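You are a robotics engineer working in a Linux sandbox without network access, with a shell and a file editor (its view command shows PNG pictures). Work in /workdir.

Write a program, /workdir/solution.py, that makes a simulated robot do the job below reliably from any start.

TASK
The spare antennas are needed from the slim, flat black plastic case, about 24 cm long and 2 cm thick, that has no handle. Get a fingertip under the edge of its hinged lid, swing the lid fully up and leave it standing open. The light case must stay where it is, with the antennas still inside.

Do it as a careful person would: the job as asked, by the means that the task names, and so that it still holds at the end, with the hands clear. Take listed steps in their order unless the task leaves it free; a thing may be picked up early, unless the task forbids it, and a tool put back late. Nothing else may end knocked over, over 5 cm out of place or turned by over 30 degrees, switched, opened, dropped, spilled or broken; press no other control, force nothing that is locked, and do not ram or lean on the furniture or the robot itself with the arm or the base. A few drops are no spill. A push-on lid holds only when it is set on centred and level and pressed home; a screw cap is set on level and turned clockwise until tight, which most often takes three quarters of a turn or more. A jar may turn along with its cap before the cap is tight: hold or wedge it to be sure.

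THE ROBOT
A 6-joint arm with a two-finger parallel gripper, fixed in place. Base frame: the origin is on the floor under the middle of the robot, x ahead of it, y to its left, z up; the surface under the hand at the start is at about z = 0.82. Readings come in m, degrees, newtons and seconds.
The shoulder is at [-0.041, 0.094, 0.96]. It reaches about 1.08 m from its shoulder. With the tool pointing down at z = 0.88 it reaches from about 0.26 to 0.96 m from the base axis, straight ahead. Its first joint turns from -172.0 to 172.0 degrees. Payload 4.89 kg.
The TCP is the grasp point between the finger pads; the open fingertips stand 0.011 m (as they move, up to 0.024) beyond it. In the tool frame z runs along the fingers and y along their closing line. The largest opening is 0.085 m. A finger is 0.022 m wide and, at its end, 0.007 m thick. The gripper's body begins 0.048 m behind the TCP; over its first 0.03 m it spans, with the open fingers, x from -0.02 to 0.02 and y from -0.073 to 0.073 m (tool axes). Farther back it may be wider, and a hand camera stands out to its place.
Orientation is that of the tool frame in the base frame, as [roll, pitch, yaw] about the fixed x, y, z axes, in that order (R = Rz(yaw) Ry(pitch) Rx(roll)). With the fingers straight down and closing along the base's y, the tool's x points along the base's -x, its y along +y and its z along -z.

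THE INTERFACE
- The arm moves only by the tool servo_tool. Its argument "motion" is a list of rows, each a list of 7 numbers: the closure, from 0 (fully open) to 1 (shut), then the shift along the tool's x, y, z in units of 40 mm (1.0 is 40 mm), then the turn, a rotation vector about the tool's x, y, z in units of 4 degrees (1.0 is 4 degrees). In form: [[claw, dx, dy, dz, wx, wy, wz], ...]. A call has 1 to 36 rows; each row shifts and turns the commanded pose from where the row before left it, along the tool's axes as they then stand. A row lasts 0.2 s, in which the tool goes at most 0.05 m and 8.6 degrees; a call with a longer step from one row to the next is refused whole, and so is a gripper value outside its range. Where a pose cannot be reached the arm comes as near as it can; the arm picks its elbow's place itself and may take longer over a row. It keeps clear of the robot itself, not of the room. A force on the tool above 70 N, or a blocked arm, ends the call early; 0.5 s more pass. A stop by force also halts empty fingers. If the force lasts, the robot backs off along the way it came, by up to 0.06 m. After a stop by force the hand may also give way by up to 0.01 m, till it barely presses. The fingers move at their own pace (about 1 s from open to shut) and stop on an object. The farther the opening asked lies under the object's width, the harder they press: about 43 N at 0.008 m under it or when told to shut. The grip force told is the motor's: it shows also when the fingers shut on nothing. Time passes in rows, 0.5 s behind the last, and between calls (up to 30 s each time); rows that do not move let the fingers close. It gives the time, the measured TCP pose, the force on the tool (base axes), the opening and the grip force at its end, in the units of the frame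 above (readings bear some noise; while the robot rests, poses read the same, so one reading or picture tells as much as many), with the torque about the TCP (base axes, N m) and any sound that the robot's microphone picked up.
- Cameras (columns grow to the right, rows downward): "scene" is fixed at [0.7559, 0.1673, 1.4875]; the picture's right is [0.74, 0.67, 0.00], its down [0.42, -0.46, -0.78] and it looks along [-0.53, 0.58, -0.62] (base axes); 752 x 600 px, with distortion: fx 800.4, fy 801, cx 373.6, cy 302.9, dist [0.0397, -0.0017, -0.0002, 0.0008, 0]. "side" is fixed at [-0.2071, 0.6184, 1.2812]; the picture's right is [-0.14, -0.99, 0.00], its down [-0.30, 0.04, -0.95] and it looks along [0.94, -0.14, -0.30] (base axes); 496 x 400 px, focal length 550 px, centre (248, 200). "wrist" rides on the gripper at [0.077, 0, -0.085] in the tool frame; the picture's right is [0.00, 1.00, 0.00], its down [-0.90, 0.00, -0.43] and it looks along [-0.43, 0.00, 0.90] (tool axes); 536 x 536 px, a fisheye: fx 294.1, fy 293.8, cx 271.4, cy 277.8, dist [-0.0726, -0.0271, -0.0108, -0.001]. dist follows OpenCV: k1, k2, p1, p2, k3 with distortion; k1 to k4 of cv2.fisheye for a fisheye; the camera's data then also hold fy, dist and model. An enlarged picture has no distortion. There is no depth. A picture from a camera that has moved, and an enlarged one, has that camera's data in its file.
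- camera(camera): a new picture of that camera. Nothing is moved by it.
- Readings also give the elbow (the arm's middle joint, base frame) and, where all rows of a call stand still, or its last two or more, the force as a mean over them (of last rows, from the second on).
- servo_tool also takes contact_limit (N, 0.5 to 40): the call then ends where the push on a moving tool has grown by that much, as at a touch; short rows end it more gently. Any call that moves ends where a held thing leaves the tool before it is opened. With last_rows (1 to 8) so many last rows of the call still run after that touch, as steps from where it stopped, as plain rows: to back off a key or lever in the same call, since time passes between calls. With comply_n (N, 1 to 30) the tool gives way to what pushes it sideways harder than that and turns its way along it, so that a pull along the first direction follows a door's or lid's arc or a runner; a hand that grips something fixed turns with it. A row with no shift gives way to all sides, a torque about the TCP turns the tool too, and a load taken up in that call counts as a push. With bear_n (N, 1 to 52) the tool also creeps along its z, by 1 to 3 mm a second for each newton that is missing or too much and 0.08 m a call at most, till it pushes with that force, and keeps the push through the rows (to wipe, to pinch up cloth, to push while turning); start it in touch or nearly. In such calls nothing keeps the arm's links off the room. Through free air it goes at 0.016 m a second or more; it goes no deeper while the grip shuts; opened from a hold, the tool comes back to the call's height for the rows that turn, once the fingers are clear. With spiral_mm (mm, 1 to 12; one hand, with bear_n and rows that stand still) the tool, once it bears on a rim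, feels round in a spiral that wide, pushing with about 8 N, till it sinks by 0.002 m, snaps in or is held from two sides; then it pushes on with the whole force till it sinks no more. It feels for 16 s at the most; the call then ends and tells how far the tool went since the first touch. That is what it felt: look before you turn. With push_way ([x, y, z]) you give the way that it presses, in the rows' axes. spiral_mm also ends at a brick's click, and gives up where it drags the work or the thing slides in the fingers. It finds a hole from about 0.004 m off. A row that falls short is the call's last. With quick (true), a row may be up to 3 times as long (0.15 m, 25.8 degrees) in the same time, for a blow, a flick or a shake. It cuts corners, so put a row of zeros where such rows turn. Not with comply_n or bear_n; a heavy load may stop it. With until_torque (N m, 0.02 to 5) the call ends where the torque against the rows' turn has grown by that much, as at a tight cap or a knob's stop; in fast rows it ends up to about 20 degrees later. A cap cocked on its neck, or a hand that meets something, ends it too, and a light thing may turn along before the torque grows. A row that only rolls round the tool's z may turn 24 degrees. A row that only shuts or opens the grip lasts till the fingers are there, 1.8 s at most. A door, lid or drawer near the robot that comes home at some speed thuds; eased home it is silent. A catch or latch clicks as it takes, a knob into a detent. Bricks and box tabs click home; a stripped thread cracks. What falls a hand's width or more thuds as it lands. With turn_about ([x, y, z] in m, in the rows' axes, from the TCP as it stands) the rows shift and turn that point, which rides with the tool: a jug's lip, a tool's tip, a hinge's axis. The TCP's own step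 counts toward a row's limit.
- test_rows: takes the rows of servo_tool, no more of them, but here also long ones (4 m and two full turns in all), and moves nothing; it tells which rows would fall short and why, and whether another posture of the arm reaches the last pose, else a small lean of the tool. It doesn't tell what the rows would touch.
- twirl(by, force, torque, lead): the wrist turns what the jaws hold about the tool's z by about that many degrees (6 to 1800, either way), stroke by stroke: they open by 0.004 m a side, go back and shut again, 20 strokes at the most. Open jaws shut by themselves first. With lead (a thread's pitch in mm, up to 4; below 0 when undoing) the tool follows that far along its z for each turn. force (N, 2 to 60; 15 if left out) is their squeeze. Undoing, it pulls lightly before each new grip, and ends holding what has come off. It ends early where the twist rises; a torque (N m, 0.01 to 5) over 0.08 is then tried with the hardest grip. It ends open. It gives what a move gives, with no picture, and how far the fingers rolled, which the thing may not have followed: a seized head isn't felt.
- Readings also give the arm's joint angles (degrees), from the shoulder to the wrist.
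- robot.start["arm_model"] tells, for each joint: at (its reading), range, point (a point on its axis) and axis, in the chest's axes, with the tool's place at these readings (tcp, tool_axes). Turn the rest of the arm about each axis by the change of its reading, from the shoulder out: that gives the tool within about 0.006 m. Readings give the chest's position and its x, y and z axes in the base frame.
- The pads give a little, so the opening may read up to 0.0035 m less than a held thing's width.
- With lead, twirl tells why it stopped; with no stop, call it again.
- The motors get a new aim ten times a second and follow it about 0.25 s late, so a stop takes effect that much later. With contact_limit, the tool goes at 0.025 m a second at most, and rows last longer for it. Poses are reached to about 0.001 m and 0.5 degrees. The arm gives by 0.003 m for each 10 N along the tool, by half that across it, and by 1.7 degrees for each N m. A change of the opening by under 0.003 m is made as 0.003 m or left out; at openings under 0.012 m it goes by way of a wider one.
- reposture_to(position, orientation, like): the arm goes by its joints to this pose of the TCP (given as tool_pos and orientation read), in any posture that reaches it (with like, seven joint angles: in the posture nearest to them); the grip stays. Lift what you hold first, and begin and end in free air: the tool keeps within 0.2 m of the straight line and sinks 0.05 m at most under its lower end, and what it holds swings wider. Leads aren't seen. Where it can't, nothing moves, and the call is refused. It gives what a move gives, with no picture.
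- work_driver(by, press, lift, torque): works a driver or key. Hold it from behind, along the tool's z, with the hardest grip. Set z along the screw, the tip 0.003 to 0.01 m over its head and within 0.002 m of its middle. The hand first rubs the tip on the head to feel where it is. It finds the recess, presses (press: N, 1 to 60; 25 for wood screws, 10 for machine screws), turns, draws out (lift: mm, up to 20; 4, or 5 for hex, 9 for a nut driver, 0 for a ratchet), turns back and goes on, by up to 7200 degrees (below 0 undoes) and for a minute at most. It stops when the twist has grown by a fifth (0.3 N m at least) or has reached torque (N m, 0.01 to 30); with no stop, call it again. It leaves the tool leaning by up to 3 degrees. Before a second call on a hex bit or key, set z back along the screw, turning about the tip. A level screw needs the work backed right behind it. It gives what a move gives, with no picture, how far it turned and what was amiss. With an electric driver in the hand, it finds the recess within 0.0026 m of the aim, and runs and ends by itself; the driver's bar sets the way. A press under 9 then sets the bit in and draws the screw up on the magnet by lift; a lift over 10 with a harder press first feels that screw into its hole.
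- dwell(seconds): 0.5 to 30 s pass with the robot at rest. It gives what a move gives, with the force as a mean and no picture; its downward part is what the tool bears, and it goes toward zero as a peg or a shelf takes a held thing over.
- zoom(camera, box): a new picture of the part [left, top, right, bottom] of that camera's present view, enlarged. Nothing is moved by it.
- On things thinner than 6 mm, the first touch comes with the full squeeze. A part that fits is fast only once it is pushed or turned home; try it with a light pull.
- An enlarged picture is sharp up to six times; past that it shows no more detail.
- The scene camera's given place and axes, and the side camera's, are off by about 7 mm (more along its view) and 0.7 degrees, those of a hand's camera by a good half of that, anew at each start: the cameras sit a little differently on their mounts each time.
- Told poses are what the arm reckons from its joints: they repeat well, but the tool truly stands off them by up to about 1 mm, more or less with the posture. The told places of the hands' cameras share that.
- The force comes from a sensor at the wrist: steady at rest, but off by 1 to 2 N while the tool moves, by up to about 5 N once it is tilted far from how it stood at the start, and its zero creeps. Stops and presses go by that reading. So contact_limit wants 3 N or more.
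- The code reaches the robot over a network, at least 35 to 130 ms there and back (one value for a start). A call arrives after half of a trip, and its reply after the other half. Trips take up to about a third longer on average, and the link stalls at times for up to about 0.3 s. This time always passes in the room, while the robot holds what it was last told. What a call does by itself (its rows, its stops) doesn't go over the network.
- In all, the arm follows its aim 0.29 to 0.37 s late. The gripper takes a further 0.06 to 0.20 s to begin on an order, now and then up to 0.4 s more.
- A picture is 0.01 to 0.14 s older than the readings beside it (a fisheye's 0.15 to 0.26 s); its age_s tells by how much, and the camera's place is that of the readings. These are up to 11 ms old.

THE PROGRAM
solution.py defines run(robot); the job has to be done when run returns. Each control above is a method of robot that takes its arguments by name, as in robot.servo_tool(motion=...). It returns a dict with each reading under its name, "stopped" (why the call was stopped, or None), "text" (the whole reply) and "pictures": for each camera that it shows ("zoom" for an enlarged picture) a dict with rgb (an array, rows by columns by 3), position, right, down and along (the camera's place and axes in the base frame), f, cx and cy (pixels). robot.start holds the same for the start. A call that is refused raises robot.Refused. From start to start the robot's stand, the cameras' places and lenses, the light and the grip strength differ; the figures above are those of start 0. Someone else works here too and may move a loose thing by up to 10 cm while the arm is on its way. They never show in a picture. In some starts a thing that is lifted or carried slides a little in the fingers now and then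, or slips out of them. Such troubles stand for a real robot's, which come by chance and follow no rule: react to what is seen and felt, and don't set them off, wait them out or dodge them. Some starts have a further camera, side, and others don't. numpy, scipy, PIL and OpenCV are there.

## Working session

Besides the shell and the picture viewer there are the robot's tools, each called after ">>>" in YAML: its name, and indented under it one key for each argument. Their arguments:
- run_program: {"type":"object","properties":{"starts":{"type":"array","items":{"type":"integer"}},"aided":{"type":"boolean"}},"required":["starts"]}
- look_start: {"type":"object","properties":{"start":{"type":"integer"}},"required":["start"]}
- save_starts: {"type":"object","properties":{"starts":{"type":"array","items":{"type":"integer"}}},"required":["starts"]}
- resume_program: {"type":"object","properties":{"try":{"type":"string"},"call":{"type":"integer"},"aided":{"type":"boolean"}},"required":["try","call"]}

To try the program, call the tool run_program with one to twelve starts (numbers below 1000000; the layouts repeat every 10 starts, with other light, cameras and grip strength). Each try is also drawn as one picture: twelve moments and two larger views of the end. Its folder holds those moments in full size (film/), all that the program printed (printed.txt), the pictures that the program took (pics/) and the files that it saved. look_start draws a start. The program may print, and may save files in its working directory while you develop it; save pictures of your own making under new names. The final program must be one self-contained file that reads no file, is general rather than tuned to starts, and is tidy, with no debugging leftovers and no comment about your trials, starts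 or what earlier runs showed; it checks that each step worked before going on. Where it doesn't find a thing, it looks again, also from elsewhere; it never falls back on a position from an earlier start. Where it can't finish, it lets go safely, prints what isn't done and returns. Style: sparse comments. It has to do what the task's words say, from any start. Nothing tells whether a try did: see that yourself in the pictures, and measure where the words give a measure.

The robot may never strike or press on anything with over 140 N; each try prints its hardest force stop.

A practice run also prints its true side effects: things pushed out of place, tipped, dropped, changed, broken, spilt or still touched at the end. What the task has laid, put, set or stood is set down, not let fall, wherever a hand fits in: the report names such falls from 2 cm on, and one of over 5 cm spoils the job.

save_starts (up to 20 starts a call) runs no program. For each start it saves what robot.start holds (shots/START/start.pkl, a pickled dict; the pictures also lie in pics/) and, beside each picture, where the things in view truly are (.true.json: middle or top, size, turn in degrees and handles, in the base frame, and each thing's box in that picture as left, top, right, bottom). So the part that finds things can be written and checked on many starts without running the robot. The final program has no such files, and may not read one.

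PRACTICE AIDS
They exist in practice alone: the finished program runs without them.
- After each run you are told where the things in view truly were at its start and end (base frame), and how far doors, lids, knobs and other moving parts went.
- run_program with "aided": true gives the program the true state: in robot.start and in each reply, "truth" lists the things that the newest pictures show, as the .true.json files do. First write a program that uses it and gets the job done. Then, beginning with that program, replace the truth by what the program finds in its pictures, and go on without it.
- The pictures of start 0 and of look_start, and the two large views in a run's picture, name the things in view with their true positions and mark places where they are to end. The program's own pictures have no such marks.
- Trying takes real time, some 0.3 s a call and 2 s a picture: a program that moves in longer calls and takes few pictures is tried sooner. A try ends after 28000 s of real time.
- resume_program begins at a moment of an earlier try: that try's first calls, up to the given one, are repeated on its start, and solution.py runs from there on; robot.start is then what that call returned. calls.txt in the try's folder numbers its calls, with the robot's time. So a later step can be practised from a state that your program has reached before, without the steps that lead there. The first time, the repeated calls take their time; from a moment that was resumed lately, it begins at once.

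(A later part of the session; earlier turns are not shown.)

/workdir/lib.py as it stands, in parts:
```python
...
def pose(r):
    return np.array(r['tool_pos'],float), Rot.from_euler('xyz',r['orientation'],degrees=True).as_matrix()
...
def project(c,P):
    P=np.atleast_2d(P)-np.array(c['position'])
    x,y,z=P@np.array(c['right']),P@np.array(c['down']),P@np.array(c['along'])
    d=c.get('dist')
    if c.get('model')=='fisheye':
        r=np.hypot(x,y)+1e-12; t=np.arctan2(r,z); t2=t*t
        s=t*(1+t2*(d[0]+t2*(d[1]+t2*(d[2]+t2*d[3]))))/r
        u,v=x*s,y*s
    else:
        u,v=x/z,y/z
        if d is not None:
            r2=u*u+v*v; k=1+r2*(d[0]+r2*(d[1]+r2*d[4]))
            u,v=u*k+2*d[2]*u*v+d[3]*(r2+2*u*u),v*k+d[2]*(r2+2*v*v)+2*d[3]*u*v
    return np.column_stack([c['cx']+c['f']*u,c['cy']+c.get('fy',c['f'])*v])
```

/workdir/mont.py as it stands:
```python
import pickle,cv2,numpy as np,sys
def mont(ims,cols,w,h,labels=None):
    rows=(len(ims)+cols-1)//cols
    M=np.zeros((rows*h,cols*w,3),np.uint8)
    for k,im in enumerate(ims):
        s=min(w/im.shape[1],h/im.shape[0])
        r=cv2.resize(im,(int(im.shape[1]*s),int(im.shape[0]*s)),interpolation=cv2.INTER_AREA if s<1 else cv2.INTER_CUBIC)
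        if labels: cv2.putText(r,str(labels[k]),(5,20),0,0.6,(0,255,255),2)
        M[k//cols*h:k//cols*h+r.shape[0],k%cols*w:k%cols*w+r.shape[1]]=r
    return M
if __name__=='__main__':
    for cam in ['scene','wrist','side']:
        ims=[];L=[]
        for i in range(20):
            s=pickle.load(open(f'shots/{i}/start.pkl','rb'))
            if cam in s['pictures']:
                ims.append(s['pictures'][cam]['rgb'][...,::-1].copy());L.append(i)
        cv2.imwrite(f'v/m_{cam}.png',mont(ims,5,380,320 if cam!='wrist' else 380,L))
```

View /workdir/v/m.png

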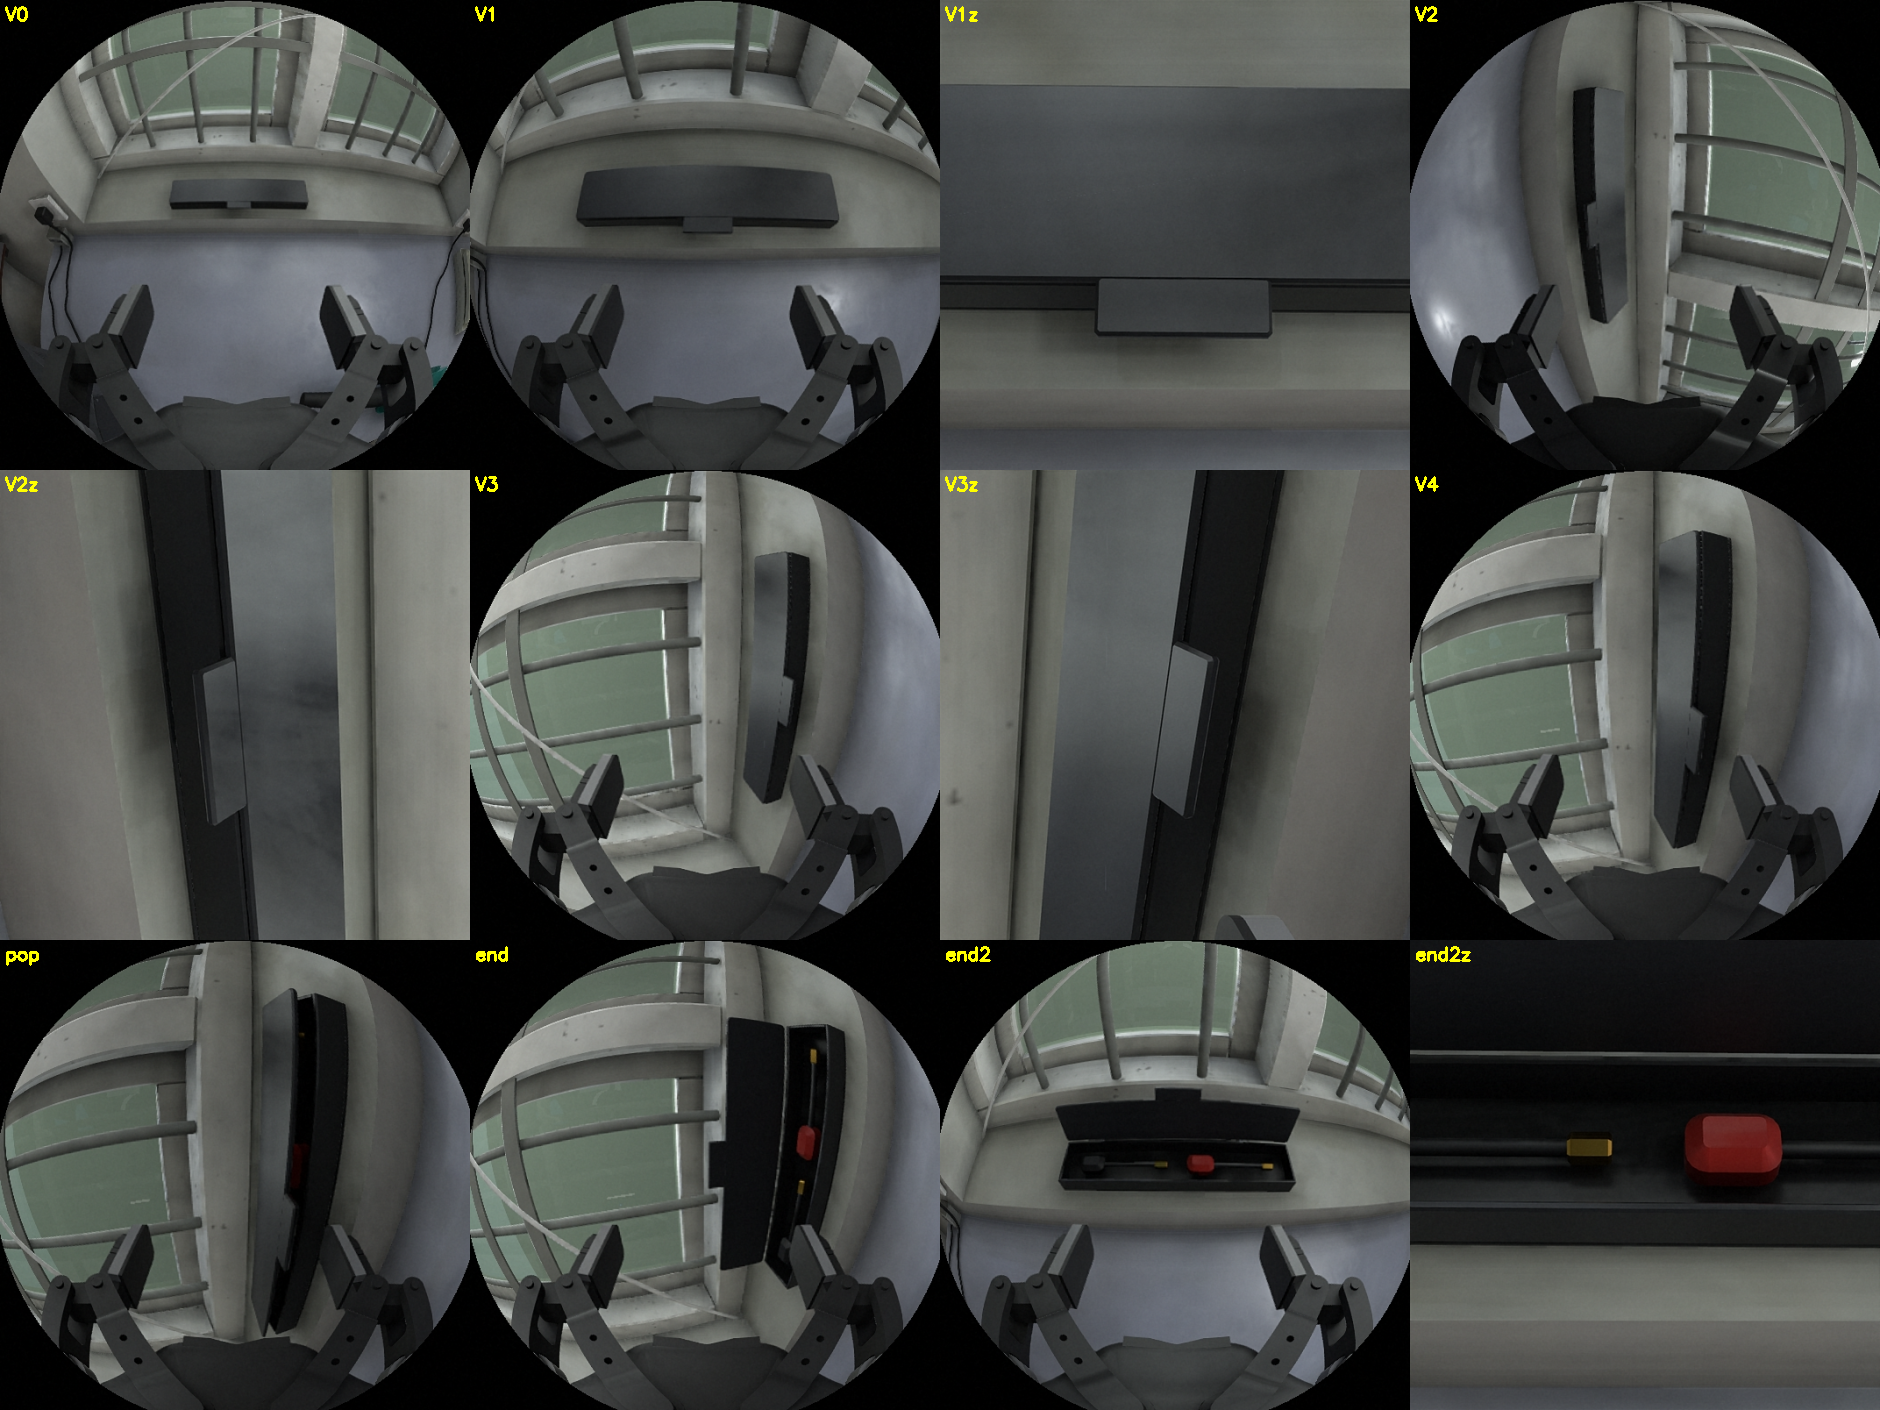

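```bash
cd /workdir; cat > vis.py <<'E'
"""Opens the antenna case: a fingertip goes under the lid's tab and follows the hinge's arc."""
import itertools

import cv2
import numpy as np
from scipy.ndimage import map_coordinates
from scipy.optimize import least_squares
from scipy.spatial.transform import Rotation

UP = np.array([0.0, 0.0, 1.0])

# Case frame: origin under its middle, x toward the hinge, z up.
# A case's state is [x, y, z, yaw, lid angle], in metres and radians.
LENGTH, WIDTH, WALL, LID = 0.24, 0.05, 0.02, 0.003
TAB_WIDE, TAB_OUT = 0.04, 0.013
HINGE = np.array([WIDTH / 2, 0.0, WALL + LID / 2])
PARTS = [
    ((-WIDTH / 2, -LENGTH / 2, 0.0), (WIDTH / 2, LENGTH / 2, WALL), False),
    ((-WIDTH / 2, -LENGTH / 2, WALL), (WIDTH / 2, LENGTH / 2, WALL + LID), True),
    ((-WIDTH / 2 - TAB_OUT, -TAB_WIDE / 2, WALL), (-WIDTH / 2, TAB_WIDE / 2, WALL + LID), True),
]
HEIGHTS = (0.76, 1.02)
BLACK, GLOSSY, BACKGROUND = 0, 1, 2

# The open gripper in the tool frame, as boxes that hide things from its camera.
GRIPPER = [
    ((-0.014, 0.038, -0.03), (0.014, 0.058, 0.015)),
    ((-0.014, -0.058, -0.03), (0.014, -0.038, 0.015)),
    ((-0.021, 0.022, -0.06), (0.021, 0.078, -0.026)),
    ((-0.021, -0.078, -0.06), (0.021, -0.022, -0.026)),
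    ((-0.03, -0.078, -0.12), (0.03, 0.078, -0.055)),
]


def unit(v):
    return v / (np.linalg.norm(v, axis=-1, keepdims=True) + 1e-12)


def turn(vector):
    return Rotation.from_rotvec(vector).as_matrix()


def part_frame(case, on_lid):
    axes = turn(case[3] * UP)
    if not on_lid:
        return case[:3], axes
    swing = turn([0.0, case[4], 0.0])
    return case[:3] + axes @ (HINGE - swing @ HINGE), axes @ swing


def to_base(case, points, on_lid):
    (o0, a0), (o1, a1) = part_frame(case, False), part_frame(case, True)
    return np.where(on_lid[:, None], o1 + points @ a1.T, o0 + points @ a0.T)


def edge_samples():
    points, ways, on_lid = [], [], []
    for (low, high, moves), k in itertools.product(PARTS, range(3)):
        span = high[k] - low[k]
        if span < 0.008:
            continue
        count = int(np.clip(span / 0.004, 3, 30))
        i, j = (k + 1) % 3, (k + 2) % 3
        for s, a, b in itertools.product(np.linspace(low[k] + 0.004, high[k] - 0.004, count),
                                         (low[i], high[i]), (low[j], high[j])):
            points.append(np.roll([s, a, b], k))
            ways.append(np.eye(3)[k])
            on_lid.append(moves)
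    return np.array(points), np.array(ways), np.array(on_lid)


EDGE_POINTS, EDGE_WAYS, EDGE_ON_LID = edge_samples()


def hit_box(eye, rays, frame, low, high):
    """Distance to the box along each ray (inf for a miss), and whether its top is met."""
    origin, axes = frame
    start, way = (eye - origin) @ axes, rays @ axes + 1e-12
    a, b = (np.array(low) - start) / way, (np.array(high) - start) / way
    enter, leave = np.minimum(a, b), np.maximum(a, b).min(1)
    hit = (enter.max(1) < leave) & (leave > 0)
    return np.where(hit, enter.max(1), np.inf), (enter.argmax(1) == 2) & (way[:, 2] < 0)


def shade(case, eye, points):
    """What the eye sees toward each point: a black face, the lid's glossy top or background."""
    rays = unit(points - eye)
    nearest, kind = np.full(len(rays), np.inf), np.full(len(rays), BACKGROUND)
    for low, high, on_lid in PARTS:
        depth, top = hit_box(eye, rays, part_frame(case, on_lid), low, high)
        kind = np.where(depth < nearest, np.where(top & on_lid, GLOSSY, BLACK), kind)
        nearest = np.minimum(nearest, depth)
    return kind, nearest


class View:
    """One picture with its lens. A mount is a small [shift, turn] correction of the camera."""

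    def __init__(self, picture, tool=None):
        self.tool = tool
        self.eye = np.array(picture["position"], float)
        axes = np.column_stack([picture["right"], picture["down"], picture["along"]])
        self.axes = Rotation.from_matrix(axes).as_matrix()
        self.gray = cv2.GaussianBlur(np.asarray(picture["rgb"], np.float32).mean(2), (0, 0), 0.7)
        self.focal = np.array([picture["f"], picture.get("fy", picture["f"])])
        self.centre = np.array([picture["cx"], picture["cy"]]) - 0.5
        self.fisheye = picture.get("model") == "fisheye"
        k = picture.get("dist")
        k = np.zeros(5) if k is None else k
        self.angles = np.linspace(0.0, 1.2 if self.fisheye else 1.0, 1500)
        r = self.angles if self.fisheye else np.tan(self.angles)
        terms = [k[3], k[2], k[1], k[0], 1] if self.fisheye else [k[4], k[1], k[0], 1]
        self.radii = np.maximum.accumulate(r * np.polyval(terms, r * r))

    def placed(self, mount):
        return self.eye + self.axes @ mount[:3], self.axes @ turn(mount[3:])

    def project(self, points, mount):
        eye, axes = self.placed(mount)
        p = (points - eye) @ axes
        angle = np.arctan2(np.hypot(p[:, 0], p[:, 1]), p[:, 2])
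        radius = np.interp(angle, self.angles, self.radii, right=9.0)
        return self.centre + self.focal * unit(p[:, :2]) * radius[:, None]

    def rays(self, pixels):
        p = (pixels - self.centre) / self.focal
        angle = np.interp(np.linalg.norm(p, axis=1), self.radii, self.angles)
        return np.column_stack([unit(p) * np.sin(angle)[:, None], np.cos(angle)]) @ self.axes.T

    def shows(self, pixels):
        rows, columns = self.gray.shape
        inside = np.all((pixels > 3) & (pixels < [columns - 4, rows - 4]), axis=1)
        if self.fisheye:
            inside &= np.linalg.norm(pixels - self.centre, axis=1) < 0.49 * columns
        if self.tool is not None:
            rays = self.rays(pixels)
            for low, high in GRIPPER:
                inside &= np.isinf(hit_box(self.eye, rays, self.tool, low, high)[0])
        return inside

    def grays(self, pixels):
        return map_coordinates(self.gray, [pixels[..., 1], pixels[..., 0]], order=1, mode="nearest")

    def edges(self, case, mount, reach):
        """Looks for each visible edge sample of the model within reach pixels across it."""
        eye = self.placed(mount)[0]
        points = to_base(case, EDGE_POINTS, EDGE_ON_LID)
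        ways = unit(to_base(case, EDGE_POINTS + EDGE_WAYS, EDGE_ON_LID) - points)
        across = unit(np.cross(ways, points - eye)) * 5e-5
        (plus, depth_a), (minus, depth_b) = shade(case, eye, points + across), shade(case, eye, points - across)
        in_front = np.minimum(depth_a, depth_b) > np.linalg.norm(points - eye, axis=1) - 0.002
        index = np.flatnonzero((plus != minus) & in_front)
        points, ways = points[index], ways[index]
        across = across[index] * np.sign(plus - minus)[index, None]
        at = self.project(points, mount)
        along = unit(self.project(points + 1e-3 * ways, mount) - at)
        normal = along[:, ::-1] * [1, -1]
        normal *= np.sign(np.sum(normal * (self.project(points + across, mount) - at), 1))[:, None]

        steps = np.arange(-reach - 1.5, reach + 1.6, 0.5)
        line = at[:, None] + steps[:, None] * normal[:, None]
        profile = np.mean([self.grays(line + s * along[:, None]) for s in (-1, 0, 1)], axis=0)
        rise = profile[:, 4:] - profile[:, :-4]
        glossy = np.minimum(plus, minus)[index] == GLOSSY
        rise = np.where(glossy[:, None], np.maximum(rise, -0.5 * rise), rise)
        contrast = rise / (profile[:, 4:] + profile[:, :-4] + 16)
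        peak = (rise[:, 1:-1] >= rise[:, :-2]) & (rise[:, 1:-1] > rise[:, 2:])
        merit = np.where(peak, contrast[:, 1:-1], 0) / (1 + (steps[3:-3] / reach) ** 2)
        best, row = merit.argmax(1) + 1, np.arange(len(index))
        before, top, after = (rise[row, best + s] for s in (-1, 0, 1))
        offset = steps[best + 2] + 0.25 * np.clip((before - after) / (before - 2 * top + after - 1e-9), -1, 1)
        shown = self.shows(at)
        strength = np.clip((merit.max(1) - 0.02) / 0.08, 0, 1) * shown
        return dict(index=index, normal=normal, found=at + offset[:, None] * normal,
                    offset=offset, strength=strength, shown=shown, glossy=glossy)

    def match(self, case, mount):
        """0 to 1: how well the long edges and both ends of the model lie on the picture's edges."""
        e = self.edges(case, mount, 2)
        good = np.sqrt(e["strength"]) * np.exp(-(e["offset"] / 1.2) ** 2)
        y, on_lid = EDGE_POINTS[e["index"], 1], EDGE_ON_LID[e["index"]]
        end = np.abs(y) > LENGTH / 2 - 1e-4
        groups = [~end & on_lid, ~end & ~on_lid, end & (y > 0), end & (y < 0)]
        scores = [good[g].sum() / max((e["shown"] & g).sum(), 0.6 * g.sum(), 1) for g in groups]
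        return float(np.prod(np.maximum(scores, 0.02)) ** 0.25)


def fit(views, case, mount, slack, reaches):
    """Fits case and mount to the views' edges; slack is how far each number may stray (0: fixed)."""
    guess, slack = np.r_[case, mount], np.array(slack, float)
    free = slack > 0

    def state(step):
        s = guess.copy()
        s[free] += step * slack[free]
        return s[:5], s[5:]

    def misfit(step, seen, scale):
        case, mount = state(step)
        out = [step]
        for view, e in zip(views, seen):
            at = view.project(to_base(case, EDGE_POINTS[e["index"]], EDGE_ON_LID[e["index"]]), mount)
            gap = np.sum((at - e["found"]) * e["normal"], 1) / scale
            out.append(np.sign(gap) * np.sqrt(np.log1p(gap * gap) * e["strength"]))
        return np.concatenate(out)

    step = np.zeros(free.sum())
    for reach in reaches:
        seen = [view.edges(*state(step), reach) for view in views]
        step = least_squares(misfit, step, args=(seen, 0.3 * reach), method="lm", max_nfev=60,
                             ftol=1e-3, xtol=1e-3).x
    return state(step)
E
cat > dat.py <<'E'
import pickle,glob,numpy as np,cv2
import vis
from lib import pose
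def truecase(truth):
    l=[t for t in truth if t['name']=='antenna case lid'][0]
    ax=np.array(l['axis']); yaw=np.arctan2(-ax[0],ax[1]); 
    if abs(np.degrees(yaw)-49)<0.7: yaw=np.radians(49)
    n=np.array([np.cos(yaw),np.sin(yaw),0])
    p=np.array(l['pivot'])-0.025*n
    return np.array([p[0],p[1],0.873,yaw,np.radians(l['now'])])
def load(d):
    st=int(d.split('start')[-1]); s=pickle.load(open(f'shots/{st}/start.pkl','rb'))
    v0=vis.View(s['pictures']['wrist']); p,R=pose(s)
    out={}
    for t,r in pickle.load(open(d+'/log.pkl','rb')):
        v=vis.View(list(r['pictures'].values())[0])
        Rt=v.axes@v0.axes.T@R
        v.tool=(v.eye+v.axes@v0.axes.T@(p-v0.eye),Rt)
        v.rgb=list(r['pictures'].values())[0]['rgb']
        out[t]=(v,truecase(r['truth']))
    return out
def draw(v,case,mount,sc=2):
    im=cv2.resize(v.rgb[...,::-1],None,fx=sc,fy=sc,interpolation=cv2.INTER_CUBIC)
    im=(255*(im/255.)**0.7).astype(np.uint8)
    e=v.edges(case,mount,2)
    at=e['found']-e['offset'][:,None]*e['normal']
    for a,s,sh,o in zip(at,e['strength'],e['shown'],e['offset']):
        c=(255,0,0) if not sh else (0,255,0) if s>0.2 and abs(o)<1 else (0,0,255)
        cv2.circle(im,tuple(np.round((a+0.5)*sc-0.5).astype(int).tolist()),1,c,-1)
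    return im
def err(c,t):
    n=np.array([np.cos(t[3]),np.sin(t[3]),0]);l=np.cross([0,0,1],n);d=c[:3]-t[:3]
    return np.round([d@n*1000,d@l*1000,d[2]*1000,np.degrees(c[3]-t[3]),np.degrees(c[4]-t[4])],1)
E
cat > t1.py <<'E'
from dat import *
from mont import mont
import time
np.set_printoptions(suppress=True,linewidth=200)
for d in sorted(glob.glob('runs/007_*')):
    D=load(d); T=D['V1'][1]; t0=time.time()
    vs=[D[k][0] for k in ['V0','V1','V2','V3','V4']]
    c,m=vis.fit(vs,T,np.zeros(6),[.02,.02,.02,.1,0]+[.004]*3+[.008]*3,[10,6,4,2,2])
    print(d,err(c,T),np.round(m[:3]*1000,1),np.round(np.degrees(m[3:]),2),[round(v.match(c,m),2) for v in vs],round(time.time()-t0,2))
    if d.endswith('t8'):
        cv2.imwrite('v/m.png',mont([draw(D[k][0],c,m) for k in ['V1','V2','V4','V1z','V2z','V3z']],3,640,640))
E
python3 t1.py
```

```text
runs/007_start10 [-0.5 -0.2 -0.3 -0.1  0. ] [-0.1  4.3  2.1] [ 0.12 -0.06 -0.41] [0.75, 0.83, 0.73, 0.87, 0.77] 0.11
runs/007_start11 [-0.6  0.3 -0.3  0.2  0. ] [-2.1 -0.2 -5.8] [ 0.23  0.28 -0.34] [0.88, 0.88, 0.86, 0.9, 0.87] 0.11
runs/007_start12 [-1.   1.6 -0.3  0.1  0. ] [0.7 1.  6.3] [ 0.32 -0.01 -0.6 ] [0.9, 0.88, 0.82, 0.9, 0.88] 0.12
runs/007_start13 [0.5 1.2 0.8 0.  0. ] [-3.4 -2.9 -0.5] [-0.22  0.64 -0.39] [0.86, 0.86, 0.81, 0.9, 0.83] 0.11
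runs/007_start14 [-0.7  1.2  0.1  0.   0. ] [ 0.2 -0.9 -5.3] [ 0.09 -0.04  0.26] [0.89, 0.89, 0.82, 0.91, 0.83] 0.12
runs/007_start15 [ 0.8 -1.1  0.2  0.   0. ] [-0.9 -0.3  3. ] [ 0.09 -0.14  0.03] [0.73, 0.85, 0.72, 0.88, 0.8] 0.11
runs/007_start8 [ 1.8 -1.9 -0.5 -0.   0. ] [-0.4 -0.4 -1.5] [-0.41  0.25 -0.21] [0.89, 0.88, 0.84, 0.9, 0.85] 0.11
runs/007_start9 [ 1.6 -0.2 -0.   0.   0. ] [-1.5  4.  -1.3] [-0.08  0.25 -0.06] [0.83, 0.84, 0.74, 0.91, 0.87] 0.14
```

View /workdir/v/m.png

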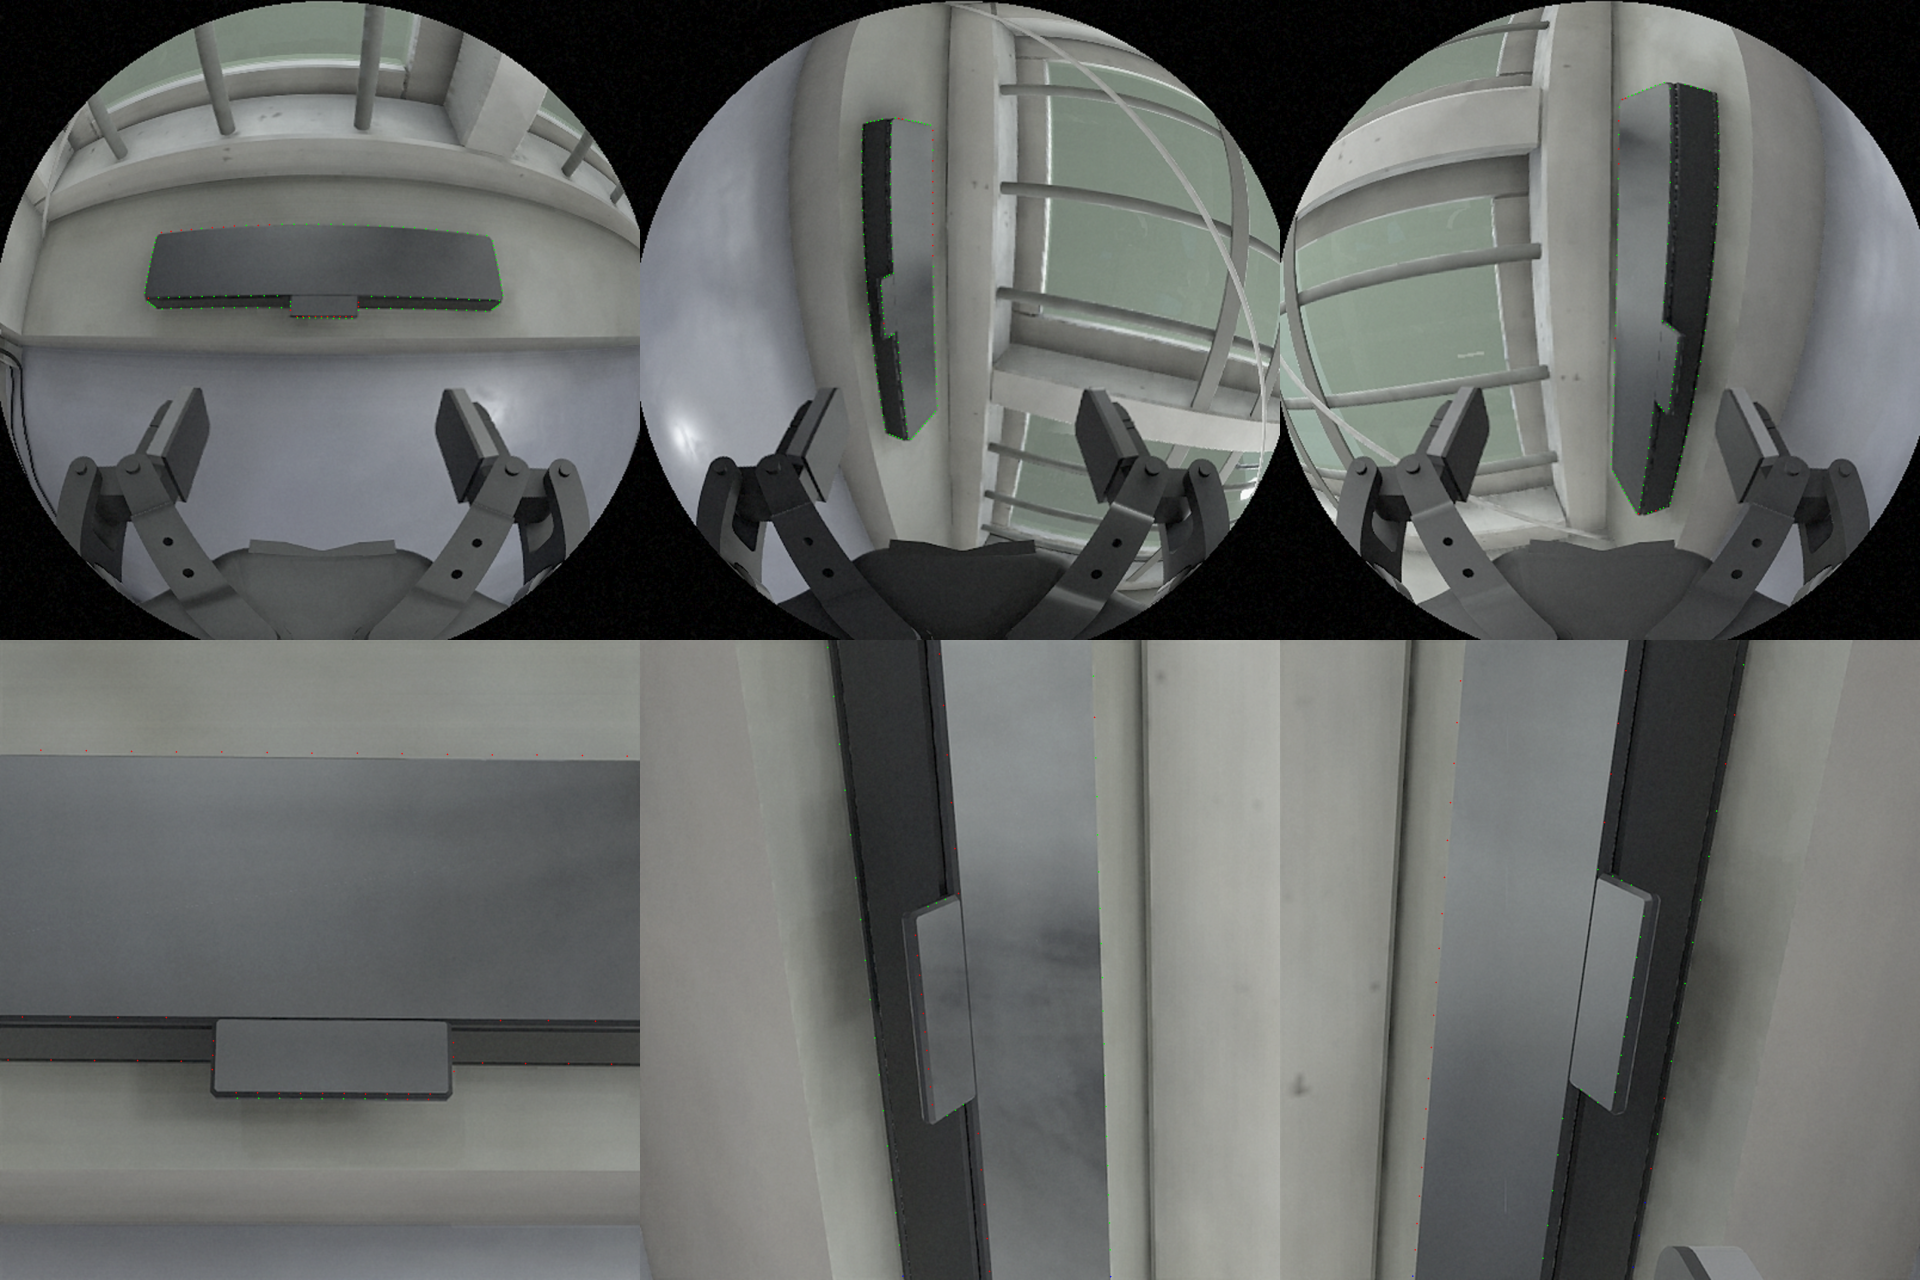

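>>> save_starts:
  starts: [20,21,22,23,24,25,26,27,28,29,1030,2031,3032,40033,50034,60035,700036,800037,900038,999939]

```text
shots/20: start.pkl, pics/000_scene.true.json, pics/000_wrist.true.json, pics/000_side.true.json
shots/21: start.pkl, pics/000_scene.true.json, pics/000_wrist.true.json, pics/000_side.true.json
shots/22: start.pkl, pics/000_scene.true.json, pics/000_wrist.true.json, pics/000_side.true.json
shots/23: start.pkl, pics/000_scene.true.json, pics/000_wrist.true.json, pics/000_side.true.json
shots/24: start.pkl, pics/000_scene.true.json, pics/000_wrist.true.json, pics/000_side.true.json
shots/25: start.pkl, pics/000_scene.true.json, pics/000_wrist.true.json, pics/000_side.true.json
shots/26: start.pkl, pics/000_scene.true.json, pics/000_wrist.true.json, pics/000_side.true.json
shots/27: start.pkl, pics/000_scene.true.json, pics/000_wrist.true.json, pics/000_side.true.json
shots/28: start.pkl, pics/000_scene.true.json, pics/000_wrist.true.json, pics/000_side.true.json
shots/29: start.pkl, pics/000_scene.true.json, pics/000_wrist.true.json, pics/000_side.true.json
shots/1030: start.pkl, pics/000_scene.true.json, pics/000_wrist.true.json, pics/000_side.true.json
shots/2031: start.pkl, pics/000_scene.true.json, pics/000_wrist.true.json, pics/000_side.true.json
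shots/3032: start.pkl, pics/000_scene.true.json, pics/000_wrist.true.json, pics/000_side.true.json
shots/40033: start.pkl, pics/000_scene.true.json, pics/000_wrist.true.json, pics/000_side.true.json
shots/50034: start.pkl, pics/000_scene.true.json, pics/000_wrist.true.json, pics/000_side.true.json
shots/60035: start.pkl, pics/000_scene.true.json, pics/000_wrist.true.json, pics/000_side.true.json
shots/700036: start.pkl, pics/000_scene.true.json, pics/000_wrist.true.json, pics/000_side.true.json
shots/800037: start.pkl, pics/000_scene.true.json, pics/000_wrist.true.json, pics/000_side.true.json
shots/900038: start.pkl, pics/000_scene.true.json, pics/000_wrist.true.json, pics/000_side.true.json
shots/999939: start.pkl, pics/000_scene.true.json, pics/000_wrist.true.json, pics/000_side.true.json
```

>>> save_starts:
  starts: [40,41,42,43,44,45,46,47,48,49,50,51,52,53,54,55,56,57,58,59]

```text
shots/40: start.pkl, pics/000_scene.true.json, pics/000_wrist.true.json, pics/000_side.true.json
shots/41: start.pkl, pics/000_scene.true.json, pics/000_wrist.true.json, pics/000_side.true.json
shots/42: start.pkl, pics/000_scene.true.json, pics/000_wrist.true.json, pics/000_side.true.json
shots/43: start.pkl, pics/000_scene.true.json, pics/000_wrist.true.json, pics/000_side.true.json
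shots/44: start.pkl, pics/000_scene.true.json, pics/000_wrist.true.json, pics/000_side.true.json
shots/45: start.pkl, pics/000_scene.true.json, pics/000_wrist.true.json, pics/000_side.true.json
shots/46: start.pkl, pics/000_scene.true.json, pics/000_wrist.true.json, pics/000_side.true.json
shots/47: start.pkl, pics/000_scene.true.json, pics/000_wrist.true.json, pics/000_side.true.json
shots/48: start.pkl, pics/000_scene.true.json, pics/000_wrist.true.json, pics/000_side.true.json
shots/49: start.pkl, pics/000_scene.true.json, pics/000_wrist.true.json, pics/000_side.true.json
shots/50: start.pkl, pics/000_scene.true.json, pics/000_wrist.true.json, pics/000_side.true.json
shots/51: start.pkl, pics/000_scene.true.json, pics/000_wrist.true.json, pics/000_side.true.json
shots/52: start.pkl, pics/000_scene.true.json, pics/000_wrist.true.json, pics/000_side.true.json
shots/53: start.pkl, pics/000_scene.true.json, pics/000_wrist.true.json, pics/000_side.true.json
shots/54: start.pkl, pics/000_scene.true.json, pics/000_wrist.true.json, pics/000_side.true.json
shots/55: start.pkl, pics/000_scene.true.json, pics/000_wrist.true.json, pics/000_side.true.json
shots/56: start.pkl, pics/000_scene.true.json, pics/000_wrist.true.json, pics/000_side.true.json
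shots/57: start.pkl, pics/000_scene.true.json, pics/000_wrist.true.json, pics/000_side.true.json
shots/58: start.pkl, pics/000_scene.true.json, pics/000_wrist.true.json, pics/000_side.true.json
shots/59: start.pkl, pics/000_scene.true.json, pics/000_wrist.true.json, pics/000_side.true.json
```

```bash
cd /workdir; sed -i 's/TAB_WIDE, TAB_OUT = 0.04, 0.013/TAB_WIDE, TAB_OUT = 0.04, 0.014/' vis.py; cat >> vis.py <<'E'


def dark_bars(view, mount):
    """Yields each long dark patch as its middle, length and facing on a plane 1 m under the eye."""
    axes = view.placed(mount)[1] @ view.axes.T
    for level in np.percentile(view.gray, 75) * np.array([0.14, 0.19, 0.25, 0.32, 0.4, 0.5, 0.6, 0.7]):
        dark = cv2.morphologyEx((view.gray < level).astype(np.uint8), cv2.MORPH_OPEN, np.ones((3, 3)))
        for outline in cv2.findContours(dark, cv2.RETR_LIST, cv2.CHAIN_APPROX_NONE)[0]:
            pixels = outline[:, 0].astype(float)
            if not 70 < len(pixels) < 2000:
                continue
            rays = view.rays(pixels[view.shows(pixels)]) @ axes.T
            if len(rays) < 70 or rays[:, 2].max() > -0.1:
                continue
            middle, sides, angle = cv2.minAreaRect((rays[:, :2] / -rays[:, 2:]).astype(np.float32))
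            if 1.7 < max(sides) / max(min(sides), 1e-6) < 30:
                yield np.array([*middle, -1.0]), max(sides), np.radians(angle + 90 * (sides[0] > sides[1]))


def find(view, mount, near=None):
    """The best (match, shut case) in a picture: anywhere in reach, or on the level of a known case."""
    eye = view.placed(mount)[0]
    seeds = []
    for middle, length, yaw in dark_bars(view, mount):
        drop = (LENGTH + 0.005) / length if near is None else eye[2] - near[2] - WALL / 2
        place = eye + drop * middle - WALL / 2 * UP
        if np.cos(yaw) * place[0] + np.sin(yaw) * place[1] < 0:
            yaw += np.pi
        back, side = turn(yaw * UP).T[:2]
        spare = (LENGTH - length * drop) / 2
        if not (HEIGHTS[0] < place[2] < HEIGHTS[1] and 0.3 < np.hypot(*place[:2]) < 1.15 and -0.02 < spare < 0.08):
            continue
        for a, b in itertools.product((0.0, WIDTH / 2), (0.0, spare, -spare)):
            seed = np.r_[place + a * back + b * side, yaw, 0.0]
            if near is not None and np.linalg.norm(seed[:2] - near[:2]) > 0.2:
                continue
            if not any(np.linalg.norm((seed - s)[:4] / [1, 1, 1, 10]) < 0.006 for s in seeds):
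                seeds.append(seed)
    slack = [0.03, 0.03, 0.03 if near is None else 0.01, 0.1, 0] + FIXED_MOUNT
    cases = [fit([view], seed, mount, slack, (8, 4, 2))[0] for seed in seeds]
    return max(((view.match(c, mount), c) for c in cases), key=lambda m: m[0], default=(0.0, None))


def follow(view, case, mount):
    """The best (match, case) close to a known case, with the lid at any angle."""
    slack = [0.01, 0.01, 0.002, 0.05, 0.1] + FIXED_MOUNT
    tries = [np.r_[case[:4], a] for a in np.radians(np.arange(0, 101, 2.0))]
    best = max(tries, key=lambda c: view.match(c, mount))
    cases = [fit([view], c, mount, slack, reaches)[0] for c, reaches in ((best, (4, 2, 2)), (case, (10, 5, 2)))]
    return max(((view.match(c, mount), c) for c in cases), key=lambda m: m[0])
E
sed -i 's/^BLACK, GLOSSY, BACKGROUND = 0, 1, 2/&\nFIXED_MOUNT = [0] * 6/' vis.py
cat > t2.py <<'E'
from dat import *
import time,json,os,sys
np.set_printoptions(suppress=True,linewidth=200)
for st in sorted(map(int,os.listdir('shots'))):
    s=pickle.load(open(f'shots/{st}/start.pkl','rb'))
    tr=sum([json.load(open(f))['things'] for f in glob.glob(f'shots/{st}/pics/*.true.json')],[])
    T=truecase(tr); o=f'{st} {np.round(T[:2],2)} q5 {s["joint angles"][5]:.0f} '; t0=time.time()
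    for k,p in s['pictures'].items():
        v=vis.View(p,pose(s) if k=='wrist' else None)
        m,c=vis.find(v,np.zeros(6))
        o+=f' | {k} {m:.2f} '+('' if c is None else f'{np.linalg.norm(c[:3]-T[:3])*1000:.0f}mm {(np.degrees(c[3]-T[3])+180)%360-180:.0f}d')
    print(o,round(time.time()-t0,1))
E
python3 t2.py
```

```text
0 [0.51 0.65] q5 90  | scene 0.77 12mm 0d | wrist 0.28 434mm 95d | side 0.94 11mm -0d 1.1
1 [0.44 0.72] q5 90  | scene 0.25 631mm -95d | wrist 0.34 451mm -14d | side 0.81 29mm 0d 0.7
2 [0.47 0.68] q5 90  | scene 0.32 15mm -0d | wrist 0.35 6mm -1d | side 0.82 10mm 1d 1.0
3 [0.51 0.65] q5 90  | scene 0.37 46mm 1d | wrist 0.20 534mm -3d | side 0.92 9mm 1d 1.2
4 [0.44 0.72] q5 90  | scene 0.82 18mm -1d | wrist 0.26 780mm -3d | side 0.92 7mm 0d 0.9
5 [0.47 0.68] q5 90  | scene 0.82 14mm -0d | wrist 0.28 494mm -60d | side 0.97 12mm -0d 1.1
6 [0.51 0.65] q5 90  | scene 0.84 6mm 1d | wrist 0.24 470mm -0d | side 0.94 5mm -0d 0.9
7 [0.44 0.72] q5 90  | scene 0.95 11mm -0d | wrist 0.28 395mm 102d | side 0.81 15mm 0d 0.8
8 [0.47 0.68] q5 90  | scene 0.87 5mm -0d | wrist 0.14 743mm -12d | side 0.90 9mm -0d 0.6
9 [0.51 0.65] q5 90  | scene 0.86 15mm -0d | wrist 0.32 16mm -0d | side 0.92 11mm -0d 0.7
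10 [0.51 0.65] q5 90  | scene 0.88 5mm 0d | wrist 0.12 679mm -32d | side 0.92 3mm 0d 0.7
11 [0.44 0.72] q5 90  | scene 0.92 10mm -0d | wrist 0.35 437mm 106d | side 0.85 5mm -0d 0.6
12 [0.47 0.68] q5 90  | scene 0.90 28mm 0d | wrist 0.79 8mm -0d | side 0.95 5mm 1d 1.0
13 [0.51 0.65] q5 90  | scene 0.71 11mm -0d | wrist 0.26 1308mm -96d | side 0.94 7mm 0d 1.0
14 [0.44 0.72] q5 90  | scene 0.88 13mm 0d | wrist 0.33 8mm 0d | side 0.89 19mm 1d 0.9
15 [0.47 0.68] q5 90  | scene 0.84 7mm 1d | wrist 0.28 399mm 104d | side 0.94 8mm -0d 0.6
16 [0.51 0.65] q5 90  | scene 0.91 21mm 0d | wrist 0.15 388mm 103d | side 0.92 17mm 0d 0.6
17 [0.44 0.72] q5 90  | scene 0.25 989mm 0d | wrist 0.21 784mm -1d | side 0.84 21mm -1d 0.6
18 [0.47 0.68] q5 90  | scene 0.90 13mm 0d | wrist 0.34 6mm -1d | side 0.54 693mm -93d 0.9
19 [0.51 0.65] q5 90  | scene 0.92 10mm -0d | wrist 0.13 413mm 111d | side 0.91 7mm 0d 0.6
20 [0.51 0.65] q5 90  | scene 0.87 17mm 1d | wrist 0.24 410mm -73d | side 0.34 713mm -12d 0.8
21 [0.44 0.72] q5 90  | scene 0.88 17mm 1d | wrist 0.33 15mm 0d | side 0.30 978mm -5d 1.0
22 [0.47 0.68] q5 90  | scene 0.89 7mm 0d | wrist 0.25 418mm 111d | side 0.93 6mm 0d 0.9
23 [0.51 0.65] q5 90  | scene 0.90 15mm -0d | wrist 0.09 741mm -41d | side 0.85 18mm -0d 0.8
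24 [0.44 0.72] q5 90  | scene 0.91 18mm 0d | wrist 0.77 5mm -1d | side 0.97 30mm 1d 1.0
25 [0.47 0.68] q5 90  | scene 0.93 7mm 1d | wrist 0.21 397mm 107d | side 0.94 12mm 1d 0.5
26 [0.51 0.65] q5 90  | scene 0.69 17mm -0d | wrist 0.14 831mm -31d | side 0.94 7mm -0d 0.7
27 [0.44 0.72] q5 90  | scene 0.86 32mm -0d | wrist 0.70 7mm 0d | side 0.84 13mm -0d 0.9
28 [0.47 0.68] q5 90  | scene 0.87 15mm -0d | wrist 0.07 698mm 86d | side 0.96 4mm -0d 0.7
29 [0.51 0.65] q5 90  | scene 0.74 4mm 0d | wrist 0.18 459mm -32d | side 0.34 693mm 18d 1.0
40 [0.51 0.65] q5 90  | scene 0.79 18mm 1d | wrist 0.23 573mm -6d | side 0.93 13mm 0d 0.9
41 [0.44 0.72] q5 90  | scene 0.87 22mm 0d | wrist 0.84 3mm -0d | side 0.86 9mm -0d 1.0
42 [0.47 0.68] q5 90  | scene 0.29 580mm -111d | wrist 0.10 1320mm -9d | side 0.98 13mm -0d 0.8
43 [0.51 0.65] q5 90  | scene 0.91 15mm -0d | wrist 0.27 406mm 93d | side 0.94 15mm -0d 0.6
44 [0.44 0.72] q5 90  | scene 0.25 11mm 1d | wrist 0.26 499mm -19d | side 0.97 24mm 1d 0.8
45 [0.47 0.68] q5 90  | scene 0.90 12mm 0d | wrist 0.00  | side 0.88 16mm -0d 0.7
46 [0.51 0.65] q5 90  | scene 0.90 21mm 1d | wrist 0.18 533mm -3d | side 0.67 25mm -0d 0.9
47 [0.44 0.72] q5 90  | scene 0.90 10mm 0d | wrist 0.34 457mm -16d | side 0.95 12mm 0d 0.9
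48 [0.47 0.68] q5 90  | scene 0.86 18mm 0d | wrist 0.92 5mm -0d | side 0.90 7mm -0d 0.8
49 [0.51 0.65] q5 90  | scene 0.50 10mm -1d | wrist 0.28 505mm -57d | side 0.92 13mm -1d 1.1
50 [0.51 0.65] q5 90  | scene 0.76 10mm -0d | wrist 0.57 883mm -0d | side 0.93 8mm 0d 0.8
51 [0.44 0.72] q5 90  | scene 0.89 6mm 0d | wrist 0.32 11mm 1d | side 0.35 1026mm 14d 0.9
52 [0.47 0.68] q5 90  | scene 0.77 12mm 0d | wrist 0.24 504mm 119d | side 0.35 45mm 1d 1.1
53 [0.51 0.65] q5 90  | scene 0.90 6mm -0d | wrist 0.27 485mm -24d | side 0.94 15mm 1d 0.9
54 [0.44 0.72] q5 90  | scene 0.75 28mm 0d | wrist 0.23 693mm -102d | side 0.94 14mm -0d 1.2
55 [0.47 0.68] q5 90  | scene 0.62 15mm 0d | wrist 0.85 3mm -1d | side 0.96 25mm 1d 1.1
56 [0.51 0.65] q5 90  | scene 0.80 20mm 0d | wrist 0.31 445mm 107d | side 0.88 18mm -0d 0.8
57 [0.44 0.72] q5 90  | scene 0.31 372mm 86d | wrist 0.16 243mm -49d | side 0.67 24mm 1d 0.7
58 [0.47 0.68] q5 90  | scene 0.87 11mm 0d | wrist 0.18 498mm -10d | side 0.86 7mm 0d 1.0
59 [0.51 0.65] q5 90  | scene 0.92 8mm -1d | wrist 0.00  | side 0.95 7mm 0d 0.7
1030 [0.51 0.65] q5 90  | scene 0.84 18mm -1d | wrist 0.00  | side 0.95 8mm 0d 0.6
2031 [0.44 0.72] q5 90  | scene 0.83 17mm -0d | wrist 0.30 482mm -16d | side 0.87 8mm -0d 0.9
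3032 [0.47 0.68] q5 90  | scene 0.80 17mm -1d | wrist 0.20 472mm -16d | side 0.93 18mm -0d 0.9
40033 [0.51 0.65] q5 90  | scene 0.77 8mm -1d | wrist 0.20 428mm 75d | side 0.97 23mm -0d 0.7
50034 [0.44 0.72] q5 90  | scene 0.91 12mm -0d | wrist 0.31 453mm -9d | side 0.96 14mm -0d 1.2
60035 [0.47 0.68] q5 90  | scene 0.88 8mm -0d | wrist 0.27 454mm 98d | side 0.90 14mm 0d 0.7
700036 [0.51 0.65] q5 90  | scene 0.82 35mm -0d | wrist 0.32 6mm -0d | side 0.92 9mm 1d 1.3
800037 [0.44 0.72] q5 90  | scene 0.69 19mm 0d | wrist 0.12 715mm -27d | side 0.95 6mm 0d 1.0
900038 [0.47 0.68] q5 90  | scene 0.79 15mm -1d | wrist 0.31 459mm -16d | side 0.91 8mm 0d 1.0
999939 [0.51 0.65] q5 90  | scene 0.70 24mm 0d | wrist 0.30 482mm -15d | side 0.86 7mm 0d 0.7
```

```bash
cd /workdir; cat > t3.py <<'E'
from dat import *
from mont import mont
import json
ims=[];L=[]
for st,k in [(1,'scene'),(3,'scene'),(18,'side'),(50,'wrist'),(42,'scene'),(49,'scene'),(57,'scene'),(20,'side'),(52,'side')]:
    s=pickle.load(open(f'shots/{st}/start.pkl','rb')); p=s['pictures'][k]
    v=vis.View(p,pose(s) if k=='wrist' else None); v.rgb=p['rgb']
    m,c=vis.find(v,np.zeros(6)); ims.append(draw(v,c,np.zeros(6),1)); L.append(f'{st} {k} {m:.2f}')
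    tr=sum([json.load(open(f))['things'] for f in glob.glob(f'shots/{st}/pics/*.true.json')],[])
    T=truecase(tr); c2=vis.fit([v],T,np.zeros(6),[.03,.03,.03,.1,0]+[0]*6,(20,10,5,2))[0]
    print(st,k,np.round(c,2),round(v.match(c2,np.zeros(6)),2),err(c2,T))
cv2.imwrite('v/m.png',mont(ims,3,600,490,L))
E
python3 t3.py
```

```text
1 scene [0.75 0.17 0.83 5.48 0.  ] 0.88 [ 9.9 -2.6  2.5 -0.   0. ]
3 scene [0.48 0.65 0.91 0.87 0.  ] 0.8 [ -4.9 -11.3  11.9  -0.3   0. ]
18 side [0.82 0.09 0.8  5.51 0.  ] 0.34 [  2.  -10.1  -4.5   0.1   0. ]
50 wrist [ 0.55 -0.23  0.96  0.85  0.  ] 0.21 [-3.2 -6.2 -4.2 -0.1  0. ]
42 scene [0.66 0.14 0.78 5.2  0.  ] 0.31 [-0.3 -6.6 -8.1  0.6  0. ]
49 scene [0.51 0.65 0.87 0.85 0.  ] 0.66 [  8.6  14.9 -14.9  -0.2   0. ]
57 scene [0.07 0.77 0.91 2.35 0.  ] 0.3 [-11.3  -0.    0.2   0.2   0. ]
20 side [ 0.54 -0.07  0.84  0.65  0.  ] 0.34 [  3.  -13.8  -4.3   0.    0. ]
52 side [0.43 0.7  0.89 0.88 0.  ] 0.92 [  0.9 -15.9  -6.8   0.    0. ]
```

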